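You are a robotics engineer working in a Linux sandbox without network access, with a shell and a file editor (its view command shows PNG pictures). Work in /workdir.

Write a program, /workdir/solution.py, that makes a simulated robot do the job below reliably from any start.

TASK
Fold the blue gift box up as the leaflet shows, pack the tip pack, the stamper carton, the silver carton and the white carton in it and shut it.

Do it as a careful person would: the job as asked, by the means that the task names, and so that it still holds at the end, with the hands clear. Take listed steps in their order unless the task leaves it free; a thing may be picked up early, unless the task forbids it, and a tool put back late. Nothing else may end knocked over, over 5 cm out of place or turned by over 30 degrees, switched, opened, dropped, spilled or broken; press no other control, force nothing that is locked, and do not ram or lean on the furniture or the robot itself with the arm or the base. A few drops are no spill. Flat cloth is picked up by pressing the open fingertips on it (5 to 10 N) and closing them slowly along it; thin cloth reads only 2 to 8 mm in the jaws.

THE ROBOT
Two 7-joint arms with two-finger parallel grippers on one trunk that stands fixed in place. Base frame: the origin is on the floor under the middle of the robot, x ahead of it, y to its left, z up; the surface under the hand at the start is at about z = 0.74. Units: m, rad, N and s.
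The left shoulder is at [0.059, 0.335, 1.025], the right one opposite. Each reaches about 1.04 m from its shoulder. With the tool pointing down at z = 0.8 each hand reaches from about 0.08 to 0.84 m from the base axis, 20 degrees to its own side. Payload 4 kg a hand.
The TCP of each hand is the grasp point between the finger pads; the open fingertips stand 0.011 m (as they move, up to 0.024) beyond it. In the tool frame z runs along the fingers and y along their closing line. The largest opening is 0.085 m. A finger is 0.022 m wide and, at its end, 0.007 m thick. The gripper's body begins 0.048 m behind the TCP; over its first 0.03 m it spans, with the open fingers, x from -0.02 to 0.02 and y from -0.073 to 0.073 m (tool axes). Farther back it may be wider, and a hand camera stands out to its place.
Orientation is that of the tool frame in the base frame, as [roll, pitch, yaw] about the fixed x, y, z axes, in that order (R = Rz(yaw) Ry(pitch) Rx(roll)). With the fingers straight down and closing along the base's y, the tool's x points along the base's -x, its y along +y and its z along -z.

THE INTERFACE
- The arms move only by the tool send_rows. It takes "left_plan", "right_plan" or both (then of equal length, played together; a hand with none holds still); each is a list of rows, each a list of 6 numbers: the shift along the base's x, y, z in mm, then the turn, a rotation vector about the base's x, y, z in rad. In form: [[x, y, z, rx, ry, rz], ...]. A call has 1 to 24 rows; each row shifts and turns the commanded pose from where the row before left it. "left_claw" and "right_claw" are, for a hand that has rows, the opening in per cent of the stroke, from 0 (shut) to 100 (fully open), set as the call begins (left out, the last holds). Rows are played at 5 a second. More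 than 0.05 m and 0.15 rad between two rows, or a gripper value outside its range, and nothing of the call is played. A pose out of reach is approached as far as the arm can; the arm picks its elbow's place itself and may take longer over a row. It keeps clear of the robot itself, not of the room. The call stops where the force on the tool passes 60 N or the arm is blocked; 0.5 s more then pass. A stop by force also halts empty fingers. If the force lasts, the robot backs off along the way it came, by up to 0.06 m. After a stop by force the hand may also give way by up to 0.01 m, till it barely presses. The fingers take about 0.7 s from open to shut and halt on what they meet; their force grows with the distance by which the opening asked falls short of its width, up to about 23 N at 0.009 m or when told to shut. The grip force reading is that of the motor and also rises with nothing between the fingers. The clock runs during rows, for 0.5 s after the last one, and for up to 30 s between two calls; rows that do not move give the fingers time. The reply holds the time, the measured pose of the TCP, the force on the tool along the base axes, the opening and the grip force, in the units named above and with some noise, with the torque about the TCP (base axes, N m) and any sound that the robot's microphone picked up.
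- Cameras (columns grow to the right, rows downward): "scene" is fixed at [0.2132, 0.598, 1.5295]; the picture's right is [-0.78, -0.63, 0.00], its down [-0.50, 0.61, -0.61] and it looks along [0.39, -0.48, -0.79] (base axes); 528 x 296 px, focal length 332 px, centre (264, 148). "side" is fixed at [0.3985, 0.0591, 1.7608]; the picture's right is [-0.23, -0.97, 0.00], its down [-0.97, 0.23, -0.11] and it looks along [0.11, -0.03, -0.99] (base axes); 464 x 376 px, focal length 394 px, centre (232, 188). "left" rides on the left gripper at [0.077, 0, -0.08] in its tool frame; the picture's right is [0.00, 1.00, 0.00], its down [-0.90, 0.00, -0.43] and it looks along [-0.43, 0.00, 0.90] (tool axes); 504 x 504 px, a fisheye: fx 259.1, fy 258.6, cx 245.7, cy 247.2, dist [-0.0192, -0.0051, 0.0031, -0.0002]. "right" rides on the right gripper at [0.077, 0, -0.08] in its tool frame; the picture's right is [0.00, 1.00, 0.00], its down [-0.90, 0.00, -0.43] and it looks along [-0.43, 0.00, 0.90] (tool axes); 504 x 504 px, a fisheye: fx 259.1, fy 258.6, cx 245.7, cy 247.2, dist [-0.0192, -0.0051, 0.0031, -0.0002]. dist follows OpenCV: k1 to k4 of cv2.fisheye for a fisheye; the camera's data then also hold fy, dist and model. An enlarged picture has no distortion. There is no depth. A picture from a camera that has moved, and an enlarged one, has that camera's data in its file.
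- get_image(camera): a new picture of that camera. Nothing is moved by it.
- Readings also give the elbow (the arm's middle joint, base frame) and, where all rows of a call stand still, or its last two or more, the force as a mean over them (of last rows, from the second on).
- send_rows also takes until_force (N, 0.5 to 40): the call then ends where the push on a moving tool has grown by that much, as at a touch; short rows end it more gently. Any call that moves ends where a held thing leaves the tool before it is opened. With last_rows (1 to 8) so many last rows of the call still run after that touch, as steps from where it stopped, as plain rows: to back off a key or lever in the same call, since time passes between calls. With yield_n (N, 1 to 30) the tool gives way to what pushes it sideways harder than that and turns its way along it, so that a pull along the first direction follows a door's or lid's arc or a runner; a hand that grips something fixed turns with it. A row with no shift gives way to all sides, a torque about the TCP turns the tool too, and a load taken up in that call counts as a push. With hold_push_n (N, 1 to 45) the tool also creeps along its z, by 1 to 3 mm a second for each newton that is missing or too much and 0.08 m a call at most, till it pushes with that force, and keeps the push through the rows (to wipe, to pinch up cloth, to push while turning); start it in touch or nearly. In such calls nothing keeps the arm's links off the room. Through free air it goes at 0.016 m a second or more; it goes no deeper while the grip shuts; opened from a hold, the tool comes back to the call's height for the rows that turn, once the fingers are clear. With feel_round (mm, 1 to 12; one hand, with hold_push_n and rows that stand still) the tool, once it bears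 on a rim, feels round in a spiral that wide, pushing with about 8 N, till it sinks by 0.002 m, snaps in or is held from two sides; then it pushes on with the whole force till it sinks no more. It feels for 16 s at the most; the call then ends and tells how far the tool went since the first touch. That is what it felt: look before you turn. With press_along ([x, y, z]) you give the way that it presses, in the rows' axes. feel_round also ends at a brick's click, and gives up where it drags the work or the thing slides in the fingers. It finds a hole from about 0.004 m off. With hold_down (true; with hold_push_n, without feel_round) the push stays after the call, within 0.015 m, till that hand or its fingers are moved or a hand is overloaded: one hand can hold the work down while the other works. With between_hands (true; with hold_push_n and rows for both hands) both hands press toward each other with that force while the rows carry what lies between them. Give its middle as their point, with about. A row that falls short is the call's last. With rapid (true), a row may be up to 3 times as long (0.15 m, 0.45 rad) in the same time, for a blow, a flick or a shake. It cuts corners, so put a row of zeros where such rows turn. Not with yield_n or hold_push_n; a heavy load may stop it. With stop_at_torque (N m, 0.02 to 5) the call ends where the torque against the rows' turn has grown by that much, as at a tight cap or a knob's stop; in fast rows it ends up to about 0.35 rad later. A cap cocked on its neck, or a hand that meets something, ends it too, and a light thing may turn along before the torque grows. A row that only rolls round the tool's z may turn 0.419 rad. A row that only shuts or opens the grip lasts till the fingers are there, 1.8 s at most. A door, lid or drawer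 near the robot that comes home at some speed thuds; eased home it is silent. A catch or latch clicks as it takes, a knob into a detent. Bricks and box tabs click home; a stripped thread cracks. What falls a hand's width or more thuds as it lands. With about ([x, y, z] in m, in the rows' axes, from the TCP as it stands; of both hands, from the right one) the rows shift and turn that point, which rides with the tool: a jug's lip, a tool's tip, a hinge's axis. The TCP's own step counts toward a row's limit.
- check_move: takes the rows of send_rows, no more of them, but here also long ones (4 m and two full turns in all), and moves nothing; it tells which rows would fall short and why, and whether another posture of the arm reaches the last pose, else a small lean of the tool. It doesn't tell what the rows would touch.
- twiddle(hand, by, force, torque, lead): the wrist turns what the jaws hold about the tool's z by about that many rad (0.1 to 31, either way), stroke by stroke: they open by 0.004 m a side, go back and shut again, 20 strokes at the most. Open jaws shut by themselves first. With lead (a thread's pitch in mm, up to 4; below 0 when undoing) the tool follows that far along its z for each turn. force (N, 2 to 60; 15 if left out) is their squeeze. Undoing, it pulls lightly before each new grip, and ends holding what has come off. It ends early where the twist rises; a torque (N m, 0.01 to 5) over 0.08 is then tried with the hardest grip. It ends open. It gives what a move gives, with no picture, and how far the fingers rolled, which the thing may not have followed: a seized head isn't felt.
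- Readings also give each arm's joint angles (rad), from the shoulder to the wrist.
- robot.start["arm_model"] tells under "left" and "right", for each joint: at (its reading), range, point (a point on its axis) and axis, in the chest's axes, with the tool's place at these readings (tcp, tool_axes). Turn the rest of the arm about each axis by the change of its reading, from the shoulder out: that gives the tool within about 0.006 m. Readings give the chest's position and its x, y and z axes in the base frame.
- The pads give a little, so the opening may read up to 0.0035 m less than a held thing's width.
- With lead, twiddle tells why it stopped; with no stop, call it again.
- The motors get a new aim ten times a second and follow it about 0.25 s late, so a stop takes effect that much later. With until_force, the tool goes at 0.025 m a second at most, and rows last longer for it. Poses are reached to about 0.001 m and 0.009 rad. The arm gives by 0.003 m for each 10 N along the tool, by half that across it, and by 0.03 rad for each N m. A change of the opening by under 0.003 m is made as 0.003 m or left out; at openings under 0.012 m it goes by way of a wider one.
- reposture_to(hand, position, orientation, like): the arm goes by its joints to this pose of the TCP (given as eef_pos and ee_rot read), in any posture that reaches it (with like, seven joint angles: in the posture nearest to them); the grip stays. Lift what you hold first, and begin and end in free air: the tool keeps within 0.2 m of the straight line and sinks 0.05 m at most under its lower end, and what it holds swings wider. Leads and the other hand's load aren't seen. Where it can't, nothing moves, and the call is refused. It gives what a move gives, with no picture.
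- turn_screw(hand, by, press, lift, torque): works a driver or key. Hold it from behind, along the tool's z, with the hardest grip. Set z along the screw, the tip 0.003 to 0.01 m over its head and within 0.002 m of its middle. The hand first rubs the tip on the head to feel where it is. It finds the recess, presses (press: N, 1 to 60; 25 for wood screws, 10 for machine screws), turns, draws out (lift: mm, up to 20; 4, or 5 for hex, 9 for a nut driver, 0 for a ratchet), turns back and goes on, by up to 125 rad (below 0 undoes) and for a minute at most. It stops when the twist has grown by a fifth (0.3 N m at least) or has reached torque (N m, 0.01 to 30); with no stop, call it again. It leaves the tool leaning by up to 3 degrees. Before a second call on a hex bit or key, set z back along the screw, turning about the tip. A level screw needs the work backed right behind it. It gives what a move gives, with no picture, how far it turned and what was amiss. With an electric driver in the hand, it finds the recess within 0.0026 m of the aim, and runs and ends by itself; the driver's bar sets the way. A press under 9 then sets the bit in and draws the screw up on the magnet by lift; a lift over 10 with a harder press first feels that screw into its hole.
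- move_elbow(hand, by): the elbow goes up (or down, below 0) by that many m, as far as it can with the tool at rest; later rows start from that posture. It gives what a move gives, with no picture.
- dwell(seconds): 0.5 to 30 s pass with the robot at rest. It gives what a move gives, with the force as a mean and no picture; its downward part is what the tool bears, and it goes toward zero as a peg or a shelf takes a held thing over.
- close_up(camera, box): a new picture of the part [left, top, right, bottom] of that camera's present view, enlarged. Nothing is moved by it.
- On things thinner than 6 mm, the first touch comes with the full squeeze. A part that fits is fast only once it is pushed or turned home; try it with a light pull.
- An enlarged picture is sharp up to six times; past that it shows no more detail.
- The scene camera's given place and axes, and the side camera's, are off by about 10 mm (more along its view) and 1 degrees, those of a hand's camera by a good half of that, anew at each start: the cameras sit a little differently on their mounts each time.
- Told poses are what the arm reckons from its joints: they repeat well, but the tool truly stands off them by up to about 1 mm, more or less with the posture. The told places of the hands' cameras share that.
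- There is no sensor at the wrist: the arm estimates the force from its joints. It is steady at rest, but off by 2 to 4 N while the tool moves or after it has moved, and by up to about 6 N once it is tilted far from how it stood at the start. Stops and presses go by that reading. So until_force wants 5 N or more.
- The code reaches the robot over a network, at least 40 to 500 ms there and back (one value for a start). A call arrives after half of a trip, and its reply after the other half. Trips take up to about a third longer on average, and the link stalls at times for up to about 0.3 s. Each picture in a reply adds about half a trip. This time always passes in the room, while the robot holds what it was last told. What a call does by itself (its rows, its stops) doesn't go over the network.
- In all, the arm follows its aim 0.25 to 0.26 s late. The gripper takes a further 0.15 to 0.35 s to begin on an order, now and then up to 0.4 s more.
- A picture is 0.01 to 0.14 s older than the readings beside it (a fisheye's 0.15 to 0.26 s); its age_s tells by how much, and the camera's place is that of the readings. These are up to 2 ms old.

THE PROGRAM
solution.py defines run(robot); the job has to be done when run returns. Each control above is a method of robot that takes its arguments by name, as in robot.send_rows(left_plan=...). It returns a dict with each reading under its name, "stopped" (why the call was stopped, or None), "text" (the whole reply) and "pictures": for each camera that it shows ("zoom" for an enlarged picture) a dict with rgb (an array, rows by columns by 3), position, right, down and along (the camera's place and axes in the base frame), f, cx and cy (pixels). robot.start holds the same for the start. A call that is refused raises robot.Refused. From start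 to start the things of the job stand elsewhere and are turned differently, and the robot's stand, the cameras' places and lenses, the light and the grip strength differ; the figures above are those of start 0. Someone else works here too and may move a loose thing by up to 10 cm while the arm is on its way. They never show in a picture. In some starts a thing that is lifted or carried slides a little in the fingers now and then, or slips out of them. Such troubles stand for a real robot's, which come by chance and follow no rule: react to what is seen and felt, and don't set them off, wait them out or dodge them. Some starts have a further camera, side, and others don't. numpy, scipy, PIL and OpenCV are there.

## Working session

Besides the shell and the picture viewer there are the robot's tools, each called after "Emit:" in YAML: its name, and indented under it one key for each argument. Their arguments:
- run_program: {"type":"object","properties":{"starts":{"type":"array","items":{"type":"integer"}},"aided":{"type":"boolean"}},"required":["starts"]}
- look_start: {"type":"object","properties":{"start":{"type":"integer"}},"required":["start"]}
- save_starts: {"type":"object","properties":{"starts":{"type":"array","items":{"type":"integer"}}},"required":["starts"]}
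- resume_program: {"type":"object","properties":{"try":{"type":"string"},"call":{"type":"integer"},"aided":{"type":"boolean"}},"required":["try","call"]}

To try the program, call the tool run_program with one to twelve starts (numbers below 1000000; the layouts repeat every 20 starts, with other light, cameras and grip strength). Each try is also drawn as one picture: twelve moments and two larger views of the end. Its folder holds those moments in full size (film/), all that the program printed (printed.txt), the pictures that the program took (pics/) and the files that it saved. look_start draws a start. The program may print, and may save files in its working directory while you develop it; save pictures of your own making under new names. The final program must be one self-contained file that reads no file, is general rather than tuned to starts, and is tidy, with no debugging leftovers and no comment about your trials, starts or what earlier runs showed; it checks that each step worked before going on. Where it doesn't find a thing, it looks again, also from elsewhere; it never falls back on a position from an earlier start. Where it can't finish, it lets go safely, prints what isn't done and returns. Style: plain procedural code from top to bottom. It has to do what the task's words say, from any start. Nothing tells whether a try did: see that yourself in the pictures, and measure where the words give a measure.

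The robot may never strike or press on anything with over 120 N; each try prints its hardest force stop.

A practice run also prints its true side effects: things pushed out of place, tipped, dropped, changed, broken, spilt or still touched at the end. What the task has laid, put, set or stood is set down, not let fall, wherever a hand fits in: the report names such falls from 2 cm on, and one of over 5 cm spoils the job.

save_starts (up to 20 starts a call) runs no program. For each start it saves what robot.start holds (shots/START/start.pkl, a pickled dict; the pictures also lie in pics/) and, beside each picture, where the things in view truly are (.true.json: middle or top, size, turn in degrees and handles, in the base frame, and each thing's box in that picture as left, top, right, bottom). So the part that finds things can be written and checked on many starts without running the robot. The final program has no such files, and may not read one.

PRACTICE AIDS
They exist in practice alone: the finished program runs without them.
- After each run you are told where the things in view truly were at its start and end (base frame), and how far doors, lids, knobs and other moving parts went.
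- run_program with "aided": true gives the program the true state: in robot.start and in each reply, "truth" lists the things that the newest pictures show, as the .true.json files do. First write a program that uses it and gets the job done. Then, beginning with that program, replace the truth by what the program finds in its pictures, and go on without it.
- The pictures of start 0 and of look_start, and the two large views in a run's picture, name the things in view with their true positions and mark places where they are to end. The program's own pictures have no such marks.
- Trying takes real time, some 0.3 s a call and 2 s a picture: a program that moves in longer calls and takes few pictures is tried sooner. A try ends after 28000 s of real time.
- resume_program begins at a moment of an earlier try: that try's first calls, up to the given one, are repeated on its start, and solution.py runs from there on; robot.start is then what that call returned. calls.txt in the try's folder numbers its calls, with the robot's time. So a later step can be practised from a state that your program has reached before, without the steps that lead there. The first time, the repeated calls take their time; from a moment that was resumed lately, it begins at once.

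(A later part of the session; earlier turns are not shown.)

```bash
cd /workdir && cat dev/vision.py; cat sum.sh last.sh tools/ed.py
```

```text
TABLE = 740.0
BOARD = TABLE + 8
CARD = 2.8
WORK = np.array([485.0, 170.0, TABLE, -10.0])


def both_halves(half):
    return half + [(-u, v) for u, v in reversed(half)]


def dense(corners, step=5.0):
    corners = np.array(corners, float)
    return np.vstack([np.linspace(a, b, int(np.linalg.norm(b - a) / step) + 1, endpoint=False)
                      for a, b in zip(corners, np.roll(corners, -1, axis=0))])


def die_cut():
    """The flat blank, u to the box's right and v toward its lid: parent, crease, way out from it and outline."""
    panels = {
        "base": (None, (0, 66.6), (0, -1), both_halves([(81.5, -66.6), (81.5, 66.6)])),
        "front wall": ("base", (0, -66.6), (0, -1), both_halves([(81.0, -66.6), (81.0, -114.7)])),
        "wall top": ("front wall", (0, -114.7), (0, -1), both_halves([(78.7, -114.7), (78.7, -121.3)])),
        "inner wall": ("wall top", (44, -121.3), (0, -1), both_halves(
            [(78.7, -121.3), (75.6, -166.5), (62, -166.5), (60, -169.3), (28, -169.3), (26, -166.5)])),
        "back wall": (None, (0, 66.6), (0, 1), both_halves([(81.3, 66.6), (81.3, 114.5)])),
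        "lid": ("back wall", (0, 114.5), (0, 1), both_halves([(77.9, 114.5), (77.9, 237.8)])),
        "flap": ("lid", (0, 237.8), (0, 1), both_halves([(72.0, 237.8), (60.6, 277.0)]))}
    for name, sign in (("left", -1), ("right", 1)):
        for part, parent, crease, out, corners in (
                (" side", "base", (81.5, 10), (1, 0), [(81.5, -63.2), (129.5, -63.2), (129.5, 63.2), (81.5, 63.2)]),
                (" back ear", name + " side", (105, 63.2), (0, 1), [(83.5, 63.2), (127.5, 63.2), (127.5, 97.4), (117.8, 117), (83.5, 117)]),
                (" front ear", name + " side", (105, -63.2), (0, -1), [(83.5, -63.2), (127.5, -63.2), (127.5, -102.7), (117.5, -121.7), (83.5, -121.7)]),
                (" wing", "lid", (77, 192), (1, 0), [(77, 120.3), (83.2, 121.7), (91.5, 127.5), (99.5, 136.2), (108, 150), (116, 164.2), (116, 215), (77, 229)])):
            panels[name + part] = (parent, *(np.multiply(points, (sign, 1)) for points in (crease, out, corners)))
    return {name: (parent, np.array(crease, float), np.array(out, float), dense(corners))
            for name, (parent, crease, out, corners) in panels.items()}


PANELS = die_cut()
ITEMS = {"tip pack": (70, 40, 17), "stamper carton": (52, 34, 24), "silver carton": (62, 23, 22), "white carton": (62, 23, 22)}


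def box_faces(box, angles, eye):
    """The outline of each panel's face that is turned toward the eye, in the base frame."""
    placed, faces = {None: (rot_z(box[3]), box[:3] + [0, 0, CARD / 2])}, []
    for name, (parent, crease, out, outline) in PANELS.items():
        turn, origin = placed[parent]
        fold = cv2.Rodrigues(np.radians(angles.get(name, 0.0)) * np.array([out[1], -out[0], 0.0]))[0]
        turn, origin = placed[name] = turn @ fold, origin + (turn - turn @ fold)[:, :2] @ crease
        face = outline @ turn[:, :2].T + origin
        faces.append(face + CARD / 2 * np.sign(turn[:, 2] @ (eye - origin)) * turn[:, 2])
    return faces


def eye_of(picture):
    return 1000 * np.array(picture["position"])


def project(picture, points, mount=None):
    """Pixels of points in a hand's fisheye; mount corrects how the camera sits (mm, degrees)."""
    mount = now["mounts"][picture["hand"]] if mount is None else mount
    axes = cv2.Rodrigues(np.radians(mount[3:]))[0] @ np.array([picture["right"], picture["down"], picture["along"]])
    local = (points - eye_of(picture)) @ axes.T + mount[:3]
    across = np.linalg.norm(local[..., :2], axis=-1, keepdims=True) + 1e-9
    angle = np.minimum(np.arctan2(across, local[..., 2:]), 1.5)
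    bent = angle * (1 + sum(k * angle ** (2 * i + 2) for i, k in enumerate(picture["dist"])))
    return local[..., :2] / across * bent * [picture["f"], picture["fy"]] + [picture["cx"] - 0.5, picture["cy"] - 0.5]


def sample(image, pixels):
    pixels = np.atleast_2d(pixels).astype(np.float32)
    return cv2.remap(image, pixels[..., 0], pixels[..., 1], cv2.INTER_LINEAR) if pixels.ndim == 3 else sample(image, pixels[None])[0]


def photo(hand):
    return with_colours(dict(now["robot"].get_image(camera=hand)["pictures"][hand], hand=hand))


def with_colours(picture):
    """Adds how much bluer than the table's wood each pixel is, how green and how well lit."""
    red, green, blue = cv2.GaussianBlur(picture["rgb"].astype(np.float32), (0, 0), 0.6).transpose(2, 0, 1)
    ratio = (blue - red) / (blue + red + 25)
    warm = ratio[(ratio < -0.04) & (red > 70)]
    wood = np.percentile(warm, 45) if warm.size > 500 else -0.17
    return dict(picture, tint=ratio - np.float32(wood), green=(2 * green - red - blue) / (2 * green + red + blue + 50),
                light=(red + green + blue) / np.median((red + green + blue)[ratio < wood + 0.02]), lit=np.minimum(red + green + blue, 75) / 75)


def shade_of(picture, name):
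    """About +1 on the box's blue, or on other clutter; -1 on the bare table and 0 where that can't be told."""
    tint, green = picture["tint"], picture["green"]
    if name == "box":
        shade = np.minimum((tint - 0.19) / 0.25, (0.1 - green) / 0.05)
    else:
        shade = np.minimum(np.maximum(np.minimum(tint - 0.06, 0.36 - tint), np.abs(green) - 0.08) / 0.04, (picture["light"] - 0.5) / 0.1)
    return np.clip(shade, -1, 1) * picture["lit"]


def covered(outlines, shape):
    mask = np.zeros(shape, np.uint8)
    for outline in outlines:
        cv2.fillPoly(mask, [np.round(16 * outline).astype(np.int32)], 1, shift=4)
    return mask.astype(np.float32)


def outward(outline):
    along = np.roll(outline, -1, axis=0) - np.roll(outline, 1, axis=0)
    normals = along[:, ::-1] * [1, -1] / (np.linalg.norm(along, axis=1, keepdims=True) + 1e-9)
    return normals * np.sign(cv2.contourArea(outline.astype(np.float32), True))


def find_edges(shade, outlines, reach):
    """For the points on the rim of the outlines: their numbers, normals and where the picture has that edge."""
    points, normals = np.vstack(outlines), np.vstack([outward(outline) for outline in outlines])
    mask = covered(outlines, shade.shape)
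    rim = np.flatnonzero(sample(mask, points + 2.5 * normals) + sample(mask, points + 4 * normals) < 0.2)
    offsets = np.arange(-reach - 4, reach + 4.1, 0.5)
    profile = sample(shade, points[rim, None] + offsets[:, None] * normals[rim, None])
    windows = np.lib.stride_tricks.sliding_window_view(profile, 17, axis=1)
    inside, outside = windows[..., 3:8].mean(-1), windows[..., 9:14].mean(-1)
    step = inside - outside
    best = np.clip(step.argmax(1), 1, step.shape[1] - 2)
    before, peak, after = (step[np.arange(len(rim)), best + i] for i in (-1, 0, 1))
    found = (peak > 0.6) & (peak >= np.maximum(before, after)) & (windows[np.arange(len(rim)), best, 9:].min(-1) < -0.25)
    offset = offsets[best + 8] + 0.25 * (after - before) / (2 * peak - before - after + 1e-6)
    rim = rim[found]
    return rim, normals[rim], points[rim] + offset[found, None] * normals[rim]


def fit(shades, outlines_for, start, slack, reaches):
    """Move the numbers from start, by about slack, till outlines_for(numbers, i) lies on the edges of each shade."""
    change = np.zeros(len(start))
    for reach in reaches:
        edges = [find_edges(shade, outlines_for(start + slack * change, i), reach) for i, shade in enumerate(shades)]

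        def misses(change):
            return np.concatenate([((np.vstack(outlines_for(start + slack * change, i))[rim] - seen) * normals).sum(1)
                                   for i, (rim, normals, seen) in enumerate(edges)])
        miss = misses(change)
        slope = np.array([(misses(change + step) - miss) / 0.01 for step in 0.01 * np.eye(len(start))]).T
        step, spread_px = np.zeros(len(start)), max(0.5, reach / 5)
        for _ in range(8):
            weight = 0.3 / (spread_px ** 2 + (miss + slope @ step) ** 2)
            step = -np.linalg.solve(slope.T * weight @ slope + np.eye(len(start)), slope.T @ (weight * miss) + change)
        change += step
    close = np.abs(miss + slope @ step) < 1.0
    return start + slack * change, [int(part.sum()) for part in np.split(close, np.cumsum([len(edge[0]) for edge in edges])[:-1])]


def plan_grid(height, step, area):
    """Points on a level plane; rows run along y and columns along x."""
    return np.stack(np.meshgrid(np.arange(area[0], area[2], step), np.arange(area[1], area[3], step), [height]), -1)[:, :, 0]


def from_above(pictures, shades, height, step):
    """The mean of the shades, laid on a level plane."""
    grid = plan_grid(height, step, (120, -520, 900, 560))
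    total, weight = 0.0, 0.3
    for picture, shade in zip(pictures, shades):
        pixels = project(picture, grid)
        sees = (np.linalg.norm(pixels - [picture["cx"], picture["cy"]], axis=-1) < 240) & (pixels[..., 1] < picture["cy"] + 45)
        total, weight = total + sees * sample(shade, pixels), weight + sees
    return (total / weight).astype(np.float32), grid


def best_match(plan, grid, outlines, yaws, rim):
    """Where the outlines, turned by one of the yaws, cover most of the plan and their rim least."""
    step = grid[0, 1, 0] - grid[0, 0, 0]
    half = int((np.abs(np.vstack(outlines)).max() * 1.25 + rim) / step) + 2
    best = (-np.inf, None)
    for yaw in yaws:
        shape = covered([outline @ rot_z(yaw)[:2, :2].T / step + half for outline in outlines], (2 * half + 1,) * 2)
        around = cv2.dilate(shape, np.ones((2 * int(rim / step) + 1,) * 2)) - shape
        score = cv2.filter2D(plan, -1, shape / shape.sum() - around / around.sum(), borderType=cv2.BORDER_CONSTANT)
        at = np.unravel_index(score.argmax(), score.shape)
        best = max(best, (score[at], [*grid[at], yaw]), key=lambda match: match[0])
    return best[0], np.array(best[1])


def find_blank(pictures):
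    """The flat blank's place and how each hand's camera really sits, from pictures taken at different turns."""
    shades = [shade_of(picture, "box") for picture in pictures]
    plan, grid = from_above(pictures, shades, TABLE, 5.0)
    score, box = best_match(plan, grid, [panel[3] for panel in PANELS.values()], range(-180, 180, 4), 25)

    def unpack(numbers):
        return np.insert(numbers[:3], 2, TABLE), dict(zip(HANDS, numbers[3:].reshape(2, 6)))

    def outlines(numbers, i):
        box, mounts = unpack(numbers)
        return [project(pictures[i], face, mounts[pictures[i]["hand"]]) for face in box_faces(box, {}, eye_of(pictures[i]))]
    numbers, counts = fit(shades, outlines, np.append(box[[0, 1, 3]], np.zeros(12)), np.array([20, 20, 5] + 2 * [5, 5, 5, 0.7, 0.7, 0.7]), (14, 10, 6, 3, 2))
    return score, counts, *unpack(numbers)


def find_box(pictures):
    """Bring the box's place and the angles of its loose creases up to date; false if the pictures don't show it."""
    shades, bent = [shade_of(picture, "box") for picture in pictures], [name for name, angle in now["creases"].items() if angle != 90]

    def outlines(numbers, i):
        faces = box_faces(np.insert(numbers[:3], 2, TABLE), {**now["creases"], **dict(zip(bent, numbers[3:]))}, eye_of(pictures[i]))
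        return [project(pictures[i], face) for face in faces]

    def fit_from(box):
        start = np.append(box[[0, 1, 3]], [now["creases"][name] for name in bent])
        return fit(shades, outlines, start, np.array([15, 15, 4] + [4.0] * len(bent)), (12, 7, 4, 2))
    footprint = [face[:, :2] for face in box_faces(np.zeros(4), now["creases"], np.array([0, 0, 1e3]))]
    _, rough = best_match(*from_above(pictures, shades, TABLE, 5.0), footprint, now["box"][3] + np.arange(-60, 61, 5), 25)
    starts = [now["box"]] + [rough] * int(np.abs(rough - now["box"]).max() > 12)
    numbers, counts = max(map(fit_from, starts), key=lambda found: sum(found[1]))
    now["counts"] = counts  # dbg
    if sum(counts) < 50:
        return False
    box = np.insert(numbers[:3], 2, TABLE)
    for name in now["packed"]:
        place = now["items"][name]
        now["items"][name] = np.append(to_base(box, to_frame(now["box"], place[:3])), place[3] + box[3] - now["box"][3])
    now["box"] = box
    now["creases"].update(zip(bent, numbers[3:]))
    return True


def read_crease(pictures, name, angles):
    """Set a crease to that angle at which the box covers most blue and the panel's rim most of the brown cut edge."""
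    shades = [shade_of(picture, "box") for picture in pictures]
    cuts = [cv2.GaussianBlur(cv2.morphologyEx(picture["tint"], cv2.MORPH_BLACKHAT, np.ones((7, 7))), (0, 0), 1.0) for picture in pictures]

    def score(angle):
        total = 0.0
        for picture, shade, cut in zip(pictures, shades, cuts):
            outlines = [project(picture, face) for face in box_faces(now["box"], {**now["creases"], name: angle}, eye_of(picture))]
            total += (shade * covered(outlines, shade.shape)).sum() + 100 * sample(cut, outlines[list(PANELS).index(name)]).sum()
        return total
    now["creases"][name] = float(max(angles, key=score))


def plan_slide(pictures):
    """Places by which the blank turns to the working yaw while it keeps off the things around it."""
    plan, grid = from_above(pictures, [shade_of(picture, "clutter") for picture in pictures], TABLE + 4, 5.0)
    outlines = [panel[3] for panel in PANELS.values()]
    things = cv2.morphologyEx((plan > 0.3).astype(np.uint8), cv2.MORPH_OPEN, np.ones((3, 3)))
    nearness = np.exp(-cv2.distanceTransform(1 - things, cv2.DIST_L2, 5) / 2.5)
    astray = ((grid[..., :2] - WORK[:2]) ** 2 @ [1 / 30 ** 2, 1 / 60 ** 2]).astype(np.float32)
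    yaws = np.concatenate([[now["box"][3]] * 4, np.linspace(now["box"][3], WORK[3], 24), [WORK[3]] * 8])
    costs = [1e6 * np.linalg.norm(grid - now["box"][:3], axis=-1).astype(np.float32)]
    costs[0] -= costs[0].min()
    for yaw in yaws:
        shape = covered([outline @ rot_z(yaw)[:2, :2].T / 5 + 60 for outline in outlines], (121, 121))
        costs.append(cv2.erode(costs[-1], np.ones((5, 5))) + cv2.filter2D(nearness, -1, shape, borderType=cv2.BORDER_CONSTANT) + 0.3 * astray)
    cells = [np.unravel_index((costs[-1] + 8 * astray).argmin(), plan.shape)]
    for cost in costs[-2::-1]:
        row, column = np.subtract(cells[-1], 2)
        cells.append(np.add((row, column), np.unravel_index(cost[row:row + 5, column:column + 5].argmin(), (5, 5))))
    places = np.array([[*grid[tuple(cell)][:2], TABLE, yaw] for cell, yaw in zip(cells[-2::-1], yaws)])
    now["things"] = things  # dbg
    return np.vstack([(places[:-2] + places[1:-1] + places[2:]) / 3, places[-1]])
#!/bin/bash
# sum.sh [batch]: short summary of a batch
cd /workdir/runs; n=${1:-$(ls | tail -1 | cut -d_ -f1)}; date
for d in ${n}_*; do echo "## $d: $(grep -E '^==' $d/log.txt | sed -E 's/== //; s/ \(call ([0-9]+),.*/ \1/' | awk '{c=$NF; $NF=""; if(NR>1) printf "%s ", c-p; p=c}')"; grep -E '>>|!!|Not done|missed|left the' $d/log.txt | grep -v 'heard: click, click' | cut -c1-170 | uniq -c; grep -A3 Traceback $d/printed.txt; tail -2 $d/log.txt | cut -c1-170; done
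#!/bin/bash
# last.sh [pattern] [lines] [width]: logs of the newest batch
cd /workdir/runs; n=$(ls | tail -1 | cut -d_ -f1); date
for d in ${n}_*; do echo "#### $d"; grep -E "${1:-.}" $d/log.txt | tail -n ${2:-200} | cut -c1-${3:-220}; done
def src(p): return open('/workdir/dev/'+p+'.py').read()
def between(p,a,b):
    s=src(p); i=s.index(a); return s[i:s.index(b,i)] if b else s[i:]
def edit(p,*pairs):
    s=src(p)
    for a,b in pairs:
        if a not in s: print('MISSING in',p,':',a[:80]); continue
        s=s.replace(a,b)
    open('/workdir/dev/'+p+'.py','w').write(s)
```

Emit:
run_program:
  starts: [40,41,43,46]
  aided: true

```text
start 40: the program ran to its end; ended at 1140 s after 716 calls; force stops 0; side effects: gift stamper was dropped, not set down; picture: runs/065_start40/film.png
truly, at the start (base frame, m): blue gift box middle [0.487, 0.172, 0.741], turned -14.0 degrees; tip pack middle [0.653, -0.097, 0.756], turned 130.0 degrees; blue gift box inside top [0.488, 0.174, 0.743], turned -14.0 degrees; stamper carton middle [0.599, -0.147, 0.76], turned 133.0 degrees; silver carton middle [0.55, -0.193, 0.759], turned 131.0 degrees; white carton middle [0.503, -0.237, 0.759], turned 132.0 degrees; cream parts board middle [0.576, -0.168, 0.744], turned 133.0 degrees; blue gift box right side middle [0.59, 0.147, 0.741], turned to -0.0 degrees (shut 90.0, open 0.0); blue gift box front wall middle [0.465, 0.084, 0.741], turned to -0.0 degrees (shut 90.0, open 0.0); blue gift box back wall middle [0.509, 0.26, 0.741], turned to -0.0 degrees (shut 90.0, open 0.0); blue gift box right back ear middle [0.611, 0.234, 0.741], turned to 0.0 degrees (shut 90.0, open 0.0); blue gift box right front ear middle [0.567, 0.057, 0.741], turned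 to -0.0 degrees (shut 90.0, open 0.0); blue gift box wall top middle [0.458, 0.058, 0.741], turned to -0.0 degrees (shut 90.0, open 0.0); blue gift box left side middle [0.385, 0.198, 0.741], turned to -0.0 degrees (shut 90.0, open 0.0); blue gift box inner wall middle [0.452, 0.032, 0.741], turned to 0.0 degrees (shut 90.0, open 0.0); blue gift box left back ear middle [0.407, 0.285, 0.741], turned to 0.0 degrees (shut 90.0, open 0.0)
truly, at the end (base frame, m): blue gift box middle [0.492, 0.16, 0.741], turned -9.0 degrees; tip pack middle [0.473, 0.169, 0.751], turned -98.0 degrees; blue gift box inside top [0.492, 0.162, 0.743], turned -9.0 degrees; stamper carton middle [0.507, 0.071, 0.766], turned 81.0 degrees; silver carton middle [0.55, -0.193, 0.759], turned 131.0 degrees; white carton middle [0.503, -0.237, 0.759], turned 132.0 degrees; blue gift box wall top middle [0.483, 0.097, 0.789], turned to 92.8 degrees (shut 90.0, open 0.0); blue gift box right front ear middle [0.535, 0.09, 0.766], turned to 89.6 degrees (shut 90.0, open 0.0); blue gift box front wall middle [0.482, 0.094, 0.766], turned to 89.4 degrees (shut 90.0, open 0.0); blue gift box inner wall middle [0.483, 0.101, 0.765], turned to 86.3 degrees (shut 90.0, open 0.0); blue gift box lid flap middle [0.525, 0.376, 0.842], turned to 56.5 degrees (shut 90.0, open 0.0); blue gift box right side middle [0.573, 0.148, 0.766], turned to 89.5 degrees (shut 90.0, open 0.0); blue gift box left front ear middle [0.431, 0.105, 0.766], turned to 89.6 degrees (shut 90.0, open 0.0); blue gift box right back ear middle [0.556, 0.217, 0.766], turned to 85.1 degrees (shut 90.0, open 0.0); blue gift box left side middle [0.411, 0.172, 0.766], turned to 89.5 degrees (shut 90.0, open 0.0); blue gift box right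 lid wing middle [0.592, 0.304, 0.811], turned to 88.1 degrees (shut 90.0, open 0.0)
truly, parts that move: blue gift box right side turns from 90 (shut) to 0 (open) degrees: -0 at the start, -0 to 143.2 on the way, 89.5 at the end; blue gift box front wall turns from 90 (shut) to 0 (open) degrees: -0 at the start, -0.2 to 90.6 on the way, 89.4 at the end; blue gift box back wall turns from 90 (shut) to 0 (open) degrees: -0 at the start, -0.8 to 86.2 on the way, 28.2 at the end; blue gift box right back ear turns from 90 (shut) to 0 (open) degrees: 0 at the start, -19.1 to 147.2 on the way, 85.1 at the end; blue gift box right front ear turns from 90 (shut) to 0 (open) degrees: -0 at the start, -19.1 to 143.4 on the way, 89.6 at the end; blue gift box wall top turns from 90 (shut) to 0 (open) degrees: -0 at the start, -0.4 to 94.8 on the way, 92.8 at the end; blue gift box left side turns from 90 (shut) to 0 (open) degrees: -0 at the start, -0 to 146.9 on the way, 89.5 at the end; blue gift box inner wall turns from 90 (shut) to 0 (open) degrees: 0 at the start, 0 to 124 on the way, 86.3 at the end
With the tip pack: it has slipped from the fingers
With the tip pack: it has slipped from the fingers
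With the stamper carton: it has slipped from the fingers
With the stamper carton: it has slipped from the fingers
With the stamper carton: it has slipped from the fingers
With the stamper carton: a move was stopped: right hand out of reach, approached as far as the arm can: row 5 (row 5: joint 6 at its end (1 is at the shoulder); short by 0.012 m and 0.052 rad)
With the stamper carton: a move was stopped: right hand out of reach, approached as far as the arm can: row 5 (row 5: joint 6 at its end (1 is at the shoulder); short by 0.012 m and 0.052 rad)
With the stamper carton: a move was stopped: right hand out of reach, approached as far as the arm can: row 5 (row 5: joint 6 at its end (1 is at the shoulder); short by 0.01 m and 0.052 rad)
With the stamper carton: a move was stopped: right hand out of reach, approached as far as the arm can: row 5 (row 5: joint 6 at its end (1 is at the shoulder); short by 0.01 m and 0.052 rad)
With the stamper carton: a move was stopped: right hand out of reach, approached as far as the arm can: row 5 (row 5: joint 6 at its end (1 is at the shoulder); short by 0.01 m and 0.052 rad)
Not done: packing it, shutting it (the stamper carton doesn't lie in the box).

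start 41: the program ran to its end; ended at 1845 s after 1114 calls; force stops 0; side effects: gift silver was dropped, not set down; picture: runs/065_start41/film.png
truly, at the start (base frame, m): blue gift box middle [0.504, 0.174, 0.741], turned -7.0 degrees; tip pack middle [0.504, -0.108, 0.756], turned 167.0 degrees; blue gift box inside top [0.504, 0.176, 0.743], turned -7.0 degrees; stamper carton middle [0.491, -0.18, 0.76], turned 170.0 degrees; silver carton middle [0.48, -0.247, 0.759], turned 168.0 degrees; white carton middle [0.469, -0.31, 0.759], turned 169.0 degrees; blue gift box front wall middle [0.493, 0.084, 0.741], turned to -0.0 degrees (shut 90.0, open 0.0); cream parts board middle [0.486, -0.211, 0.744], turned 170.0 degrees; blue gift box right side middle [0.609, 0.162, 0.741], turned to -0.0 degrees (shut 90.0, open 0.0); blue gift box wall top middle [0.49, 0.057, 0.741], turned to -0.0 degrees (shut 90.0, open 0.0); blue gift box right front ear middle [0.598, 0.07, 0.741], turned to -0.0 degrees (shut 90.0, open 0.0); blue gift box back wall middle [0.514, 0.264, 0.741], turned to -0.0 degrees (shut 90.0, open 0.0); blue gift box inner wall middle [0.487, 0.03, 0.741], turned to 0.0 degrees (shut 90.0, open 0.0); blue gift box left side middle [0.399, 0.186, 0.741], turned to -0.0 degrees (shut 90.0, open 0.0); blue gift box right back ear middle [0.619, 0.252, 0.741], turned to 0.0 degrees (shut 90.0, open 0.0); blue gift box left front ear middle [0.388, 0.094, 0.741], turned to -0.0 degrees (shut 90.0, open 0.0)
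truly, at the end (base frame, m): blue gift box middle [0.496, 0.173, 0.741], turned -9.0 degrees; tip pack middle [0.479, 0.183, 0.751], turned 81.0 degrees; blue gift box inside top [0.496, 0.175, 0.743], turned -9.0 degrees; stamper carton middle [0.518, 0.171, 0.755], turned 81.0 degrees; silver carton middle [0.435, 0.195, 0.754], turned -99.0 degrees; white carton middle [0.469, -0.31, 0.759], turned 169.0 degrees; blue gift box wall top middle [0.486, 0.11, 0.789], turned to 92.8 degrees (shut 90.0, open 0.0); blue gift box lid flap middle [0.528, 0.373, 0.864], turned to 52.8 degrees (shut 90.0, open 0.0); blue gift box left front ear middle [0.434, 0.119, 0.766], turned to 89.6 degrees (shut 90.0, open 0.0); blue gift box left side middle [0.416, 0.186, 0.766], turned to 89.5 degrees (shut 90.0, open 0.0); blue gift box front wall middle [0.486, 0.107, 0.766], turned to 89.4 degrees (shut 90.0, open 0.0); blue gift box inner wall middle [0.487, 0.114, 0.766], turned to 86.4 degrees (shut 90.0, open 0.0); blue gift box right front ear middle [0.538, 0.102, 0.766], turned to 89.6 degrees (shut 90.0, open 0.0); blue gift box left back ear middle [0.452, 0.247, 0.766], turned to 84.5 degrees (shut 90.0, open 0.0); blue gift box lid middle [0.521, 0.326, 0.806], turned to 5.7 degrees (shut 90.0, open 0.0); blue gift box right lid wing middle [0.596, 0.305, 0.822], turned to 88.9 degrees (shut 90.0, open 0.0)
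truly, parts that move: blue gift box front wall turns from 90 (shut) to 0 (open) degrees: -0 at the start, -0.2 to 90.6 on the way, 89.4 at the end; blue gift box right side turns from 90 (shut) to 0 (open) degrees: -0 at the start, -0 to 145.1 on the way, 89.5 at the end; blue gift box wall top turns from 90 (shut) to 0 (open) degrees: -0 at the start, -1.5 to 95.1 on the way, 92.8 at the end; blue gift box right front ear turns from 90 (shut) to 0 (open) degrees: -0 at the start, -24.4 to 143.5 on the way, 89.6 at the end; blue gift box back wall turns from 90 (shut) to 0 (open) degrees: -0 at the start, -1 to 78.3 on the way, 33.2 at the end; blue gift box inner wall turns from 90 (shut) to 0 (open) degrees: 0 at the start, 0 to 126.6 on the way, 86.4 at the end; blue gift box left side turns from 90 (shut) to 0 (open) degrees: -0 at the start, -0 to 146.3 on the way, 89.5 at the end; blue gift box right back ear turns from 90 (shut) to 0 (open) degrees: 0 at the start, -24.4 to 144 on the way, 84.5 at the end
With the tip pack: it has slipped from the fingers
With the tip pack: it has slipped from the fingers
With the stamper carton: it has slipped from the fingers
With the stamper carton: it has slipped from the fingers
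With the silver carton: it has slipped from the fingers
With the silver carton: it isn't to be seen lying flat
With the silver carton: it isn't to be seen lying flat
With the silver carton: it has slipped from the fingers
With the silver carton: it isn't to be seen lying flat
With the silver carton: it isn't to be seen lying flat
With the silver carton: it isn't to be seen lying flat
With the silver carton: it isn't to be seen lying flat
Not done: packing it, shutting it (the silver carton doesn't lie in the box).

start 43: the program ran to its end; ended at 1064 s after 658 calls; force stops 0; side effects: none; picture: runs/065_start43/film.png
truly, at the start (base frame, m): blue gift box middle [0.437, 0.119, 0.741], turned -67.0 degrees; tip pack middle [0.661, -0.232, 0.756], turned 62.0 degrees; blue gift box inside top [0.439, 0.12, 0.743], turned -67.0 degrees; stamper carton middle [0.595, -0.202, 0.76], turned 65.0 degrees; silver carton middle [0.533, -0.173, 0.759], turned 63.0 degrees; white carton middle [0.475, -0.146, 0.759], turned 64.0 degrees; cream parts board middle [0.566, -0.188, 0.744], turned 65.0 degrees; blue gift box back wall middle [0.521, 0.154, 0.741], turned to -0.0 degrees (shut 90.0, open 0.0); blue gift box right side middle [0.478, 0.021, 0.741], turned to -0.0 degrees (shut 90.0, open 0.0); blue gift box front wall middle [0.353, 0.084, 0.741], turned to -0.0 degrees (shut 90.0, open 0.0); blue gift box left side middle [0.397, 0.217, 0.741], turned to -0.0 degrees (shut 90.0, open 0.0); blue gift box wall top middle [0.328, 0.074, 0.741], turned to -0.0 degrees (shut 90.0, open 0.0); blue gift box right back ear middle [0.561, 0.056, 0.741], turned to 0.0 degrees (shut 90.0, open 0.0); blue gift box right front ear middle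 [0.392, -0.014, 0.741], turned to -0.0 degrees (shut 90.0, open 0.0); blue gift box left back ear middle [0.48, 0.251, 0.741], turned to 0.0 degrees (shut 90.0, open 0.0); blue gift box inner wall middle [0.303, 0.063, 0.741], turned to 0.0 degrees (shut 90.0, open 0.0)
truly, at the end (base frame, m): blue gift box middle [0.497, 0.166, 0.741], turned -9.0 degrees; tip pack middle [0.479, 0.176, 0.751], turned -99.0 degrees; blue gift box inside top [0.497, 0.168, 0.743], turned -9.0 degrees; stamper carton middle [0.506, 0.046, 0.766], turned 81.0 degrees; silver carton middle [0.533, -0.173, 0.759], turned 63.0 degrees; white carton middle [0.475, -0.146, 0.759], turned 64.0 degrees; blue gift box wall top middle [0.487, 0.103, 0.789], turned to 92.4 degrees (shut 90.0, open 0.0); blue gift box right front ear middle [0.539, 0.095, 0.766], turned to 89.6 degrees (shut 90.0, open 0.0); blue gift box front wall middle [0.486, 0.1, 0.766], turned to 89.4 degrees (shut 90.0, open 0.0); blue gift box inner wall middle [0.488, 0.107, 0.766], turned to 86.7 degrees (shut 90.0, open 0.0); blue gift box lid flap middle [0.532, 0.38, 0.845], turned to 57.0 degrees (shut 90.0, open 0.0); blue gift box left front ear middle [0.435, 0.112, 0.766], turned to 89.6 degrees (shut 90.0, open 0.0); blue gift box right side middle [0.578, 0.153, 0.766], turned to 89.4 degrees (shut 90.0, open 0.0); blue gift box right lid wing middle [0.598, 0.308, 0.812], turned to 89.0 degrees (shut 90.0, open 0.0); blue gift box lid middle [0.523, 0.326, 0.795], turned to 0.3 degrees (shut 90.0, open 0.0); blue gift box left side middle [0.417, 0.179, 0.766], turned to 89.5 degrees (shut 90.0, open 0.0)
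truly, parts that move: blue gift box back wall turns from 90 (shut) to 0 (open) degrees: -0 at the start, -0.9 to 83.3 on the way, 29.1 at the end; blue gift box right side turns from 90 (shut) to 0 (open) degrees: -0 at the start, -0 to 142.6 on the way, 89.4 at the end; blue gift box front wall turns from 90 (shut) to 0 (open) degrees: -0 at the start, -0.2 to 90.6 on the way, 89.4 at the end; blue gift box left side turns from 90 (shut) to 0 (open) degrees: -0 at the start, -0 to 144.9 on the way, 89.5 at the end; blue gift box wall top turns from 90 (shut) to 0 (open) degrees: -0 at the start, -2.1 to 94.4 on the way, 92.4 at the end; blue gift box right back ear turns from 90 (shut) to 0 (open) degrees: 0 at the start, -17.5 to 143.5 on the way, 83.6 at the end; blue gift box right front ear turns from 90 (shut) to 0 (open) degrees: -0 at the start, -17.5 to 142.1 on the way, 89.6 at the end; blue gift box left back ear turns from 90 (shut) to 0 (open) degrees: 0 at the start, -23.7 to 145.8 on the way, 83.9 at the end
With the tip pack: it has slipped from the fingers
With the tip pack: it has slipped from the fingers
With the stamper carton: it has slipped from the fingers
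With the stamper carton: it has slipped from the fingers
With the stamper carton: a move was stopped: right hand out of reach, approached as far as the arm can: row 5 (row 5: joint 6 at its end (1 is at the shoulder); short by 0.009 m and 0.035 rad)
With the stamper carton: a move was stopped: right hand out of reach, approached as far as the arm can: row 5 (row 5: joint 6 at its end (1 is at the shoulder); short by 0.009 m and 0.035 rad)
With the stamper carton: a move was stopped: right hand out of reach, approached as far as the arm can: row 5 (row 5: joint 6 at its end (1 is at the shoulder); short by 0.009 m and 0.035 rad)
With the stamper carton: a move was stopped: right hand out of reach, approached as far as the arm can: row 5 (row 5: joint 6 at its end (1 is at the shoulder); short by 0.007 m and 0.035 rad)
With the stamper carton: a move was stopped: right hand out of reach, approached as far as the arm can: row 5 (row 5: joint 6 at its end (1 is at the shoulder); short by 0.009 m and 0.035 rad)
Not done: packing it, shutting it (the stamper carton doesn't lie in the box).

start 46: the program ran to its end; ended at 1464 s after 846 calls; force stops 0; side effects: none; picture: runs/065_start46/film.png
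truly, at the start (base frame, m): blue gift box middle [0.469, 0.144, 0.741], turned -29.0 degrees; tip pack middle [0.45, -0.114, 0.756], turned -100.0 degrees; blue gift box inside top [0.469, 0.146, 0.743], turned -29.0 degrees; stamper carton middle [0.522, -0.123, 0.76], turned -97.0 degrees; silver carton middle [0.589, -0.132, 0.759], turned -99.0 degrees; white carton middle [0.653, -0.14, 0.759], turned -98.0 degrees; blue gift box back wall middle [0.513, 0.224, 0.741], turned to -0.0 degrees (shut 90.0, open 0.0); blue gift box lid middle [0.554, 0.299, 0.741], turned to -0.0 degrees (shut 90.0, open 0.0); blue gift box left back ear middle [0.42, 0.274, 0.741], turned to 0.0 degrees (shut 90.0, open 0.0); blue gift box right back ear middle [0.605, 0.172, 0.741], turned to 0.0 degrees (shut 90.0, open 0.0); blue gift box left side middle [0.376, 0.195, 0.741], turned to -0.0 degrees (shut 90.0, open 0.0); blue gift box right side middle [0.561, 0.093, 0.741], turned to -0.0 degrees (shut 90.0, open 0.0); blue gift box left lid wing middle [0.472, 0.347, 0.741], turned to 0.0 degrees (shut 90.0, open 0.0); blue gift box right lid wing middle [0.638, 0.255, 0.741], turned to 0.0 degrees (shut 90.0, open 0.0); blue gift box front wall middle [0.425, 0.065, 0.741], turned to -0.0 degrees (shut 90.0, open 0.0); blue gift box lid flap middle [0.593, 0.369, 0.741], turned to -0.0 degrees (shut 90.0, open 0.0)
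truly, at the end (base frame, m): blue gift box middle [0.496, 0.173, 0.741], turned -9.0 degrees; tip pack middle [0.471, 0.017, 0.748], turned 81.0 degrees; blue gift box inside top [0.496, 0.175, 0.743], turned -9.0 degrees; stamper carton middle [0.522, -0.123, 0.76], turned -97.0 degrees; silver carton middle [0.589, -0.132, 0.759], turned -99.0 degrees; white carton middle [0.653, -0.14, 0.759], turned -98.0 degrees; blue gift box wall top middle [0.486, 0.11, 0.789], turned to 92.7 degrees (shut 90.0, open 0.0); blue gift box lid flap middle [0.531, 0.391, 0.839], turned to 56.8 degrees (shut 90.0, open 0.0); blue gift box front wall middle [0.485, 0.107, 0.766], turned to 89.4 degrees (shut 90.0, open 0.0); blue gift box inner wall middle [0.486, 0.114, 0.766], turned to 86.4 degrees (shut 90.0, open 0.0); blue gift box right front ear middle [0.537, 0.102, 0.766], turned to 89.6 degrees (shut 90.0, open 0.0); blue gift box left front ear middle [0.434, 0.119, 0.766], turned to 89.6 degrees (shut 90.0, open 0.0); blue gift box right lid wing middle [0.598, 0.317, 0.809], turned to 88.2 degrees (shut 90.0, open 0.0); blue gift box lid middle [0.522, 0.335, 0.792], turned to 0.1 degrees (shut 90.0, open 0.0); blue gift box left lid wing middle [0.445, 0.342, 0.809], turned to 89.9 degrees (shut 90.0, open 0.0); blue gift box right side middle [0.576, 0.16, 0.766], turned to 89.5 degrees (shut 90.0, open 0.0)
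truly, parts that move: blue gift box back wall turns from 90 (shut) to 0 (open) degrees: -0 at the start, -1.1 to 84.7 on the way, 27.2 at the end; blue gift box lid turns from 90 (shut) to 0 (open) degrees: -0 at the start, -1 to 0.2 on the way, 0.1 at the end; blue gift box left back ear turns from 90 (shut) to 0 (open) degrees: 0 at the start, -19.1 to 144.5 on the way, 83.3 at the end; blue gift box right back ear turns from 90 (shut) to 0 (open) degrees: 0 at the start, -19 to 145.6 on the way, 84.6 at the end; blue gift box left side turns from 90 (shut) to 0 (open) degrees: -0 at the start, -0 to 143.2 on the way, 89.5 at the end; blue gift box right side turns from 90 (shut) to 0 (open) degrees: -0 at the start, -0 to 143.1 on the way, 89.5 at the end; blue gift box left lid wing turns from 90 (shut) to 0 (open) degrees: 0 at the start, 0 to 155.6 on the way, 89.9 at the end; blue gift box right lid wing turns from 90 (shut) to 0 (open) degrees: 0 at the start, 0 to 152.9 on the way, 88.2 at the end
With the tip pack: it has slipped from the fingers
With the tip pack: it isn't to be seen lying flat
With the tip pack: it isn't to be seen lying flat
With the tip pack: it isn't to be seen lying flat
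With the tip pack: it isn't to be seen lying flat
With the tip pack: it isn't to be seen lying flat
With the tip pack: it isn't to be seen lying flat
Not done: packing it, shutting it (the tip pack doesn't lie in the box).
```

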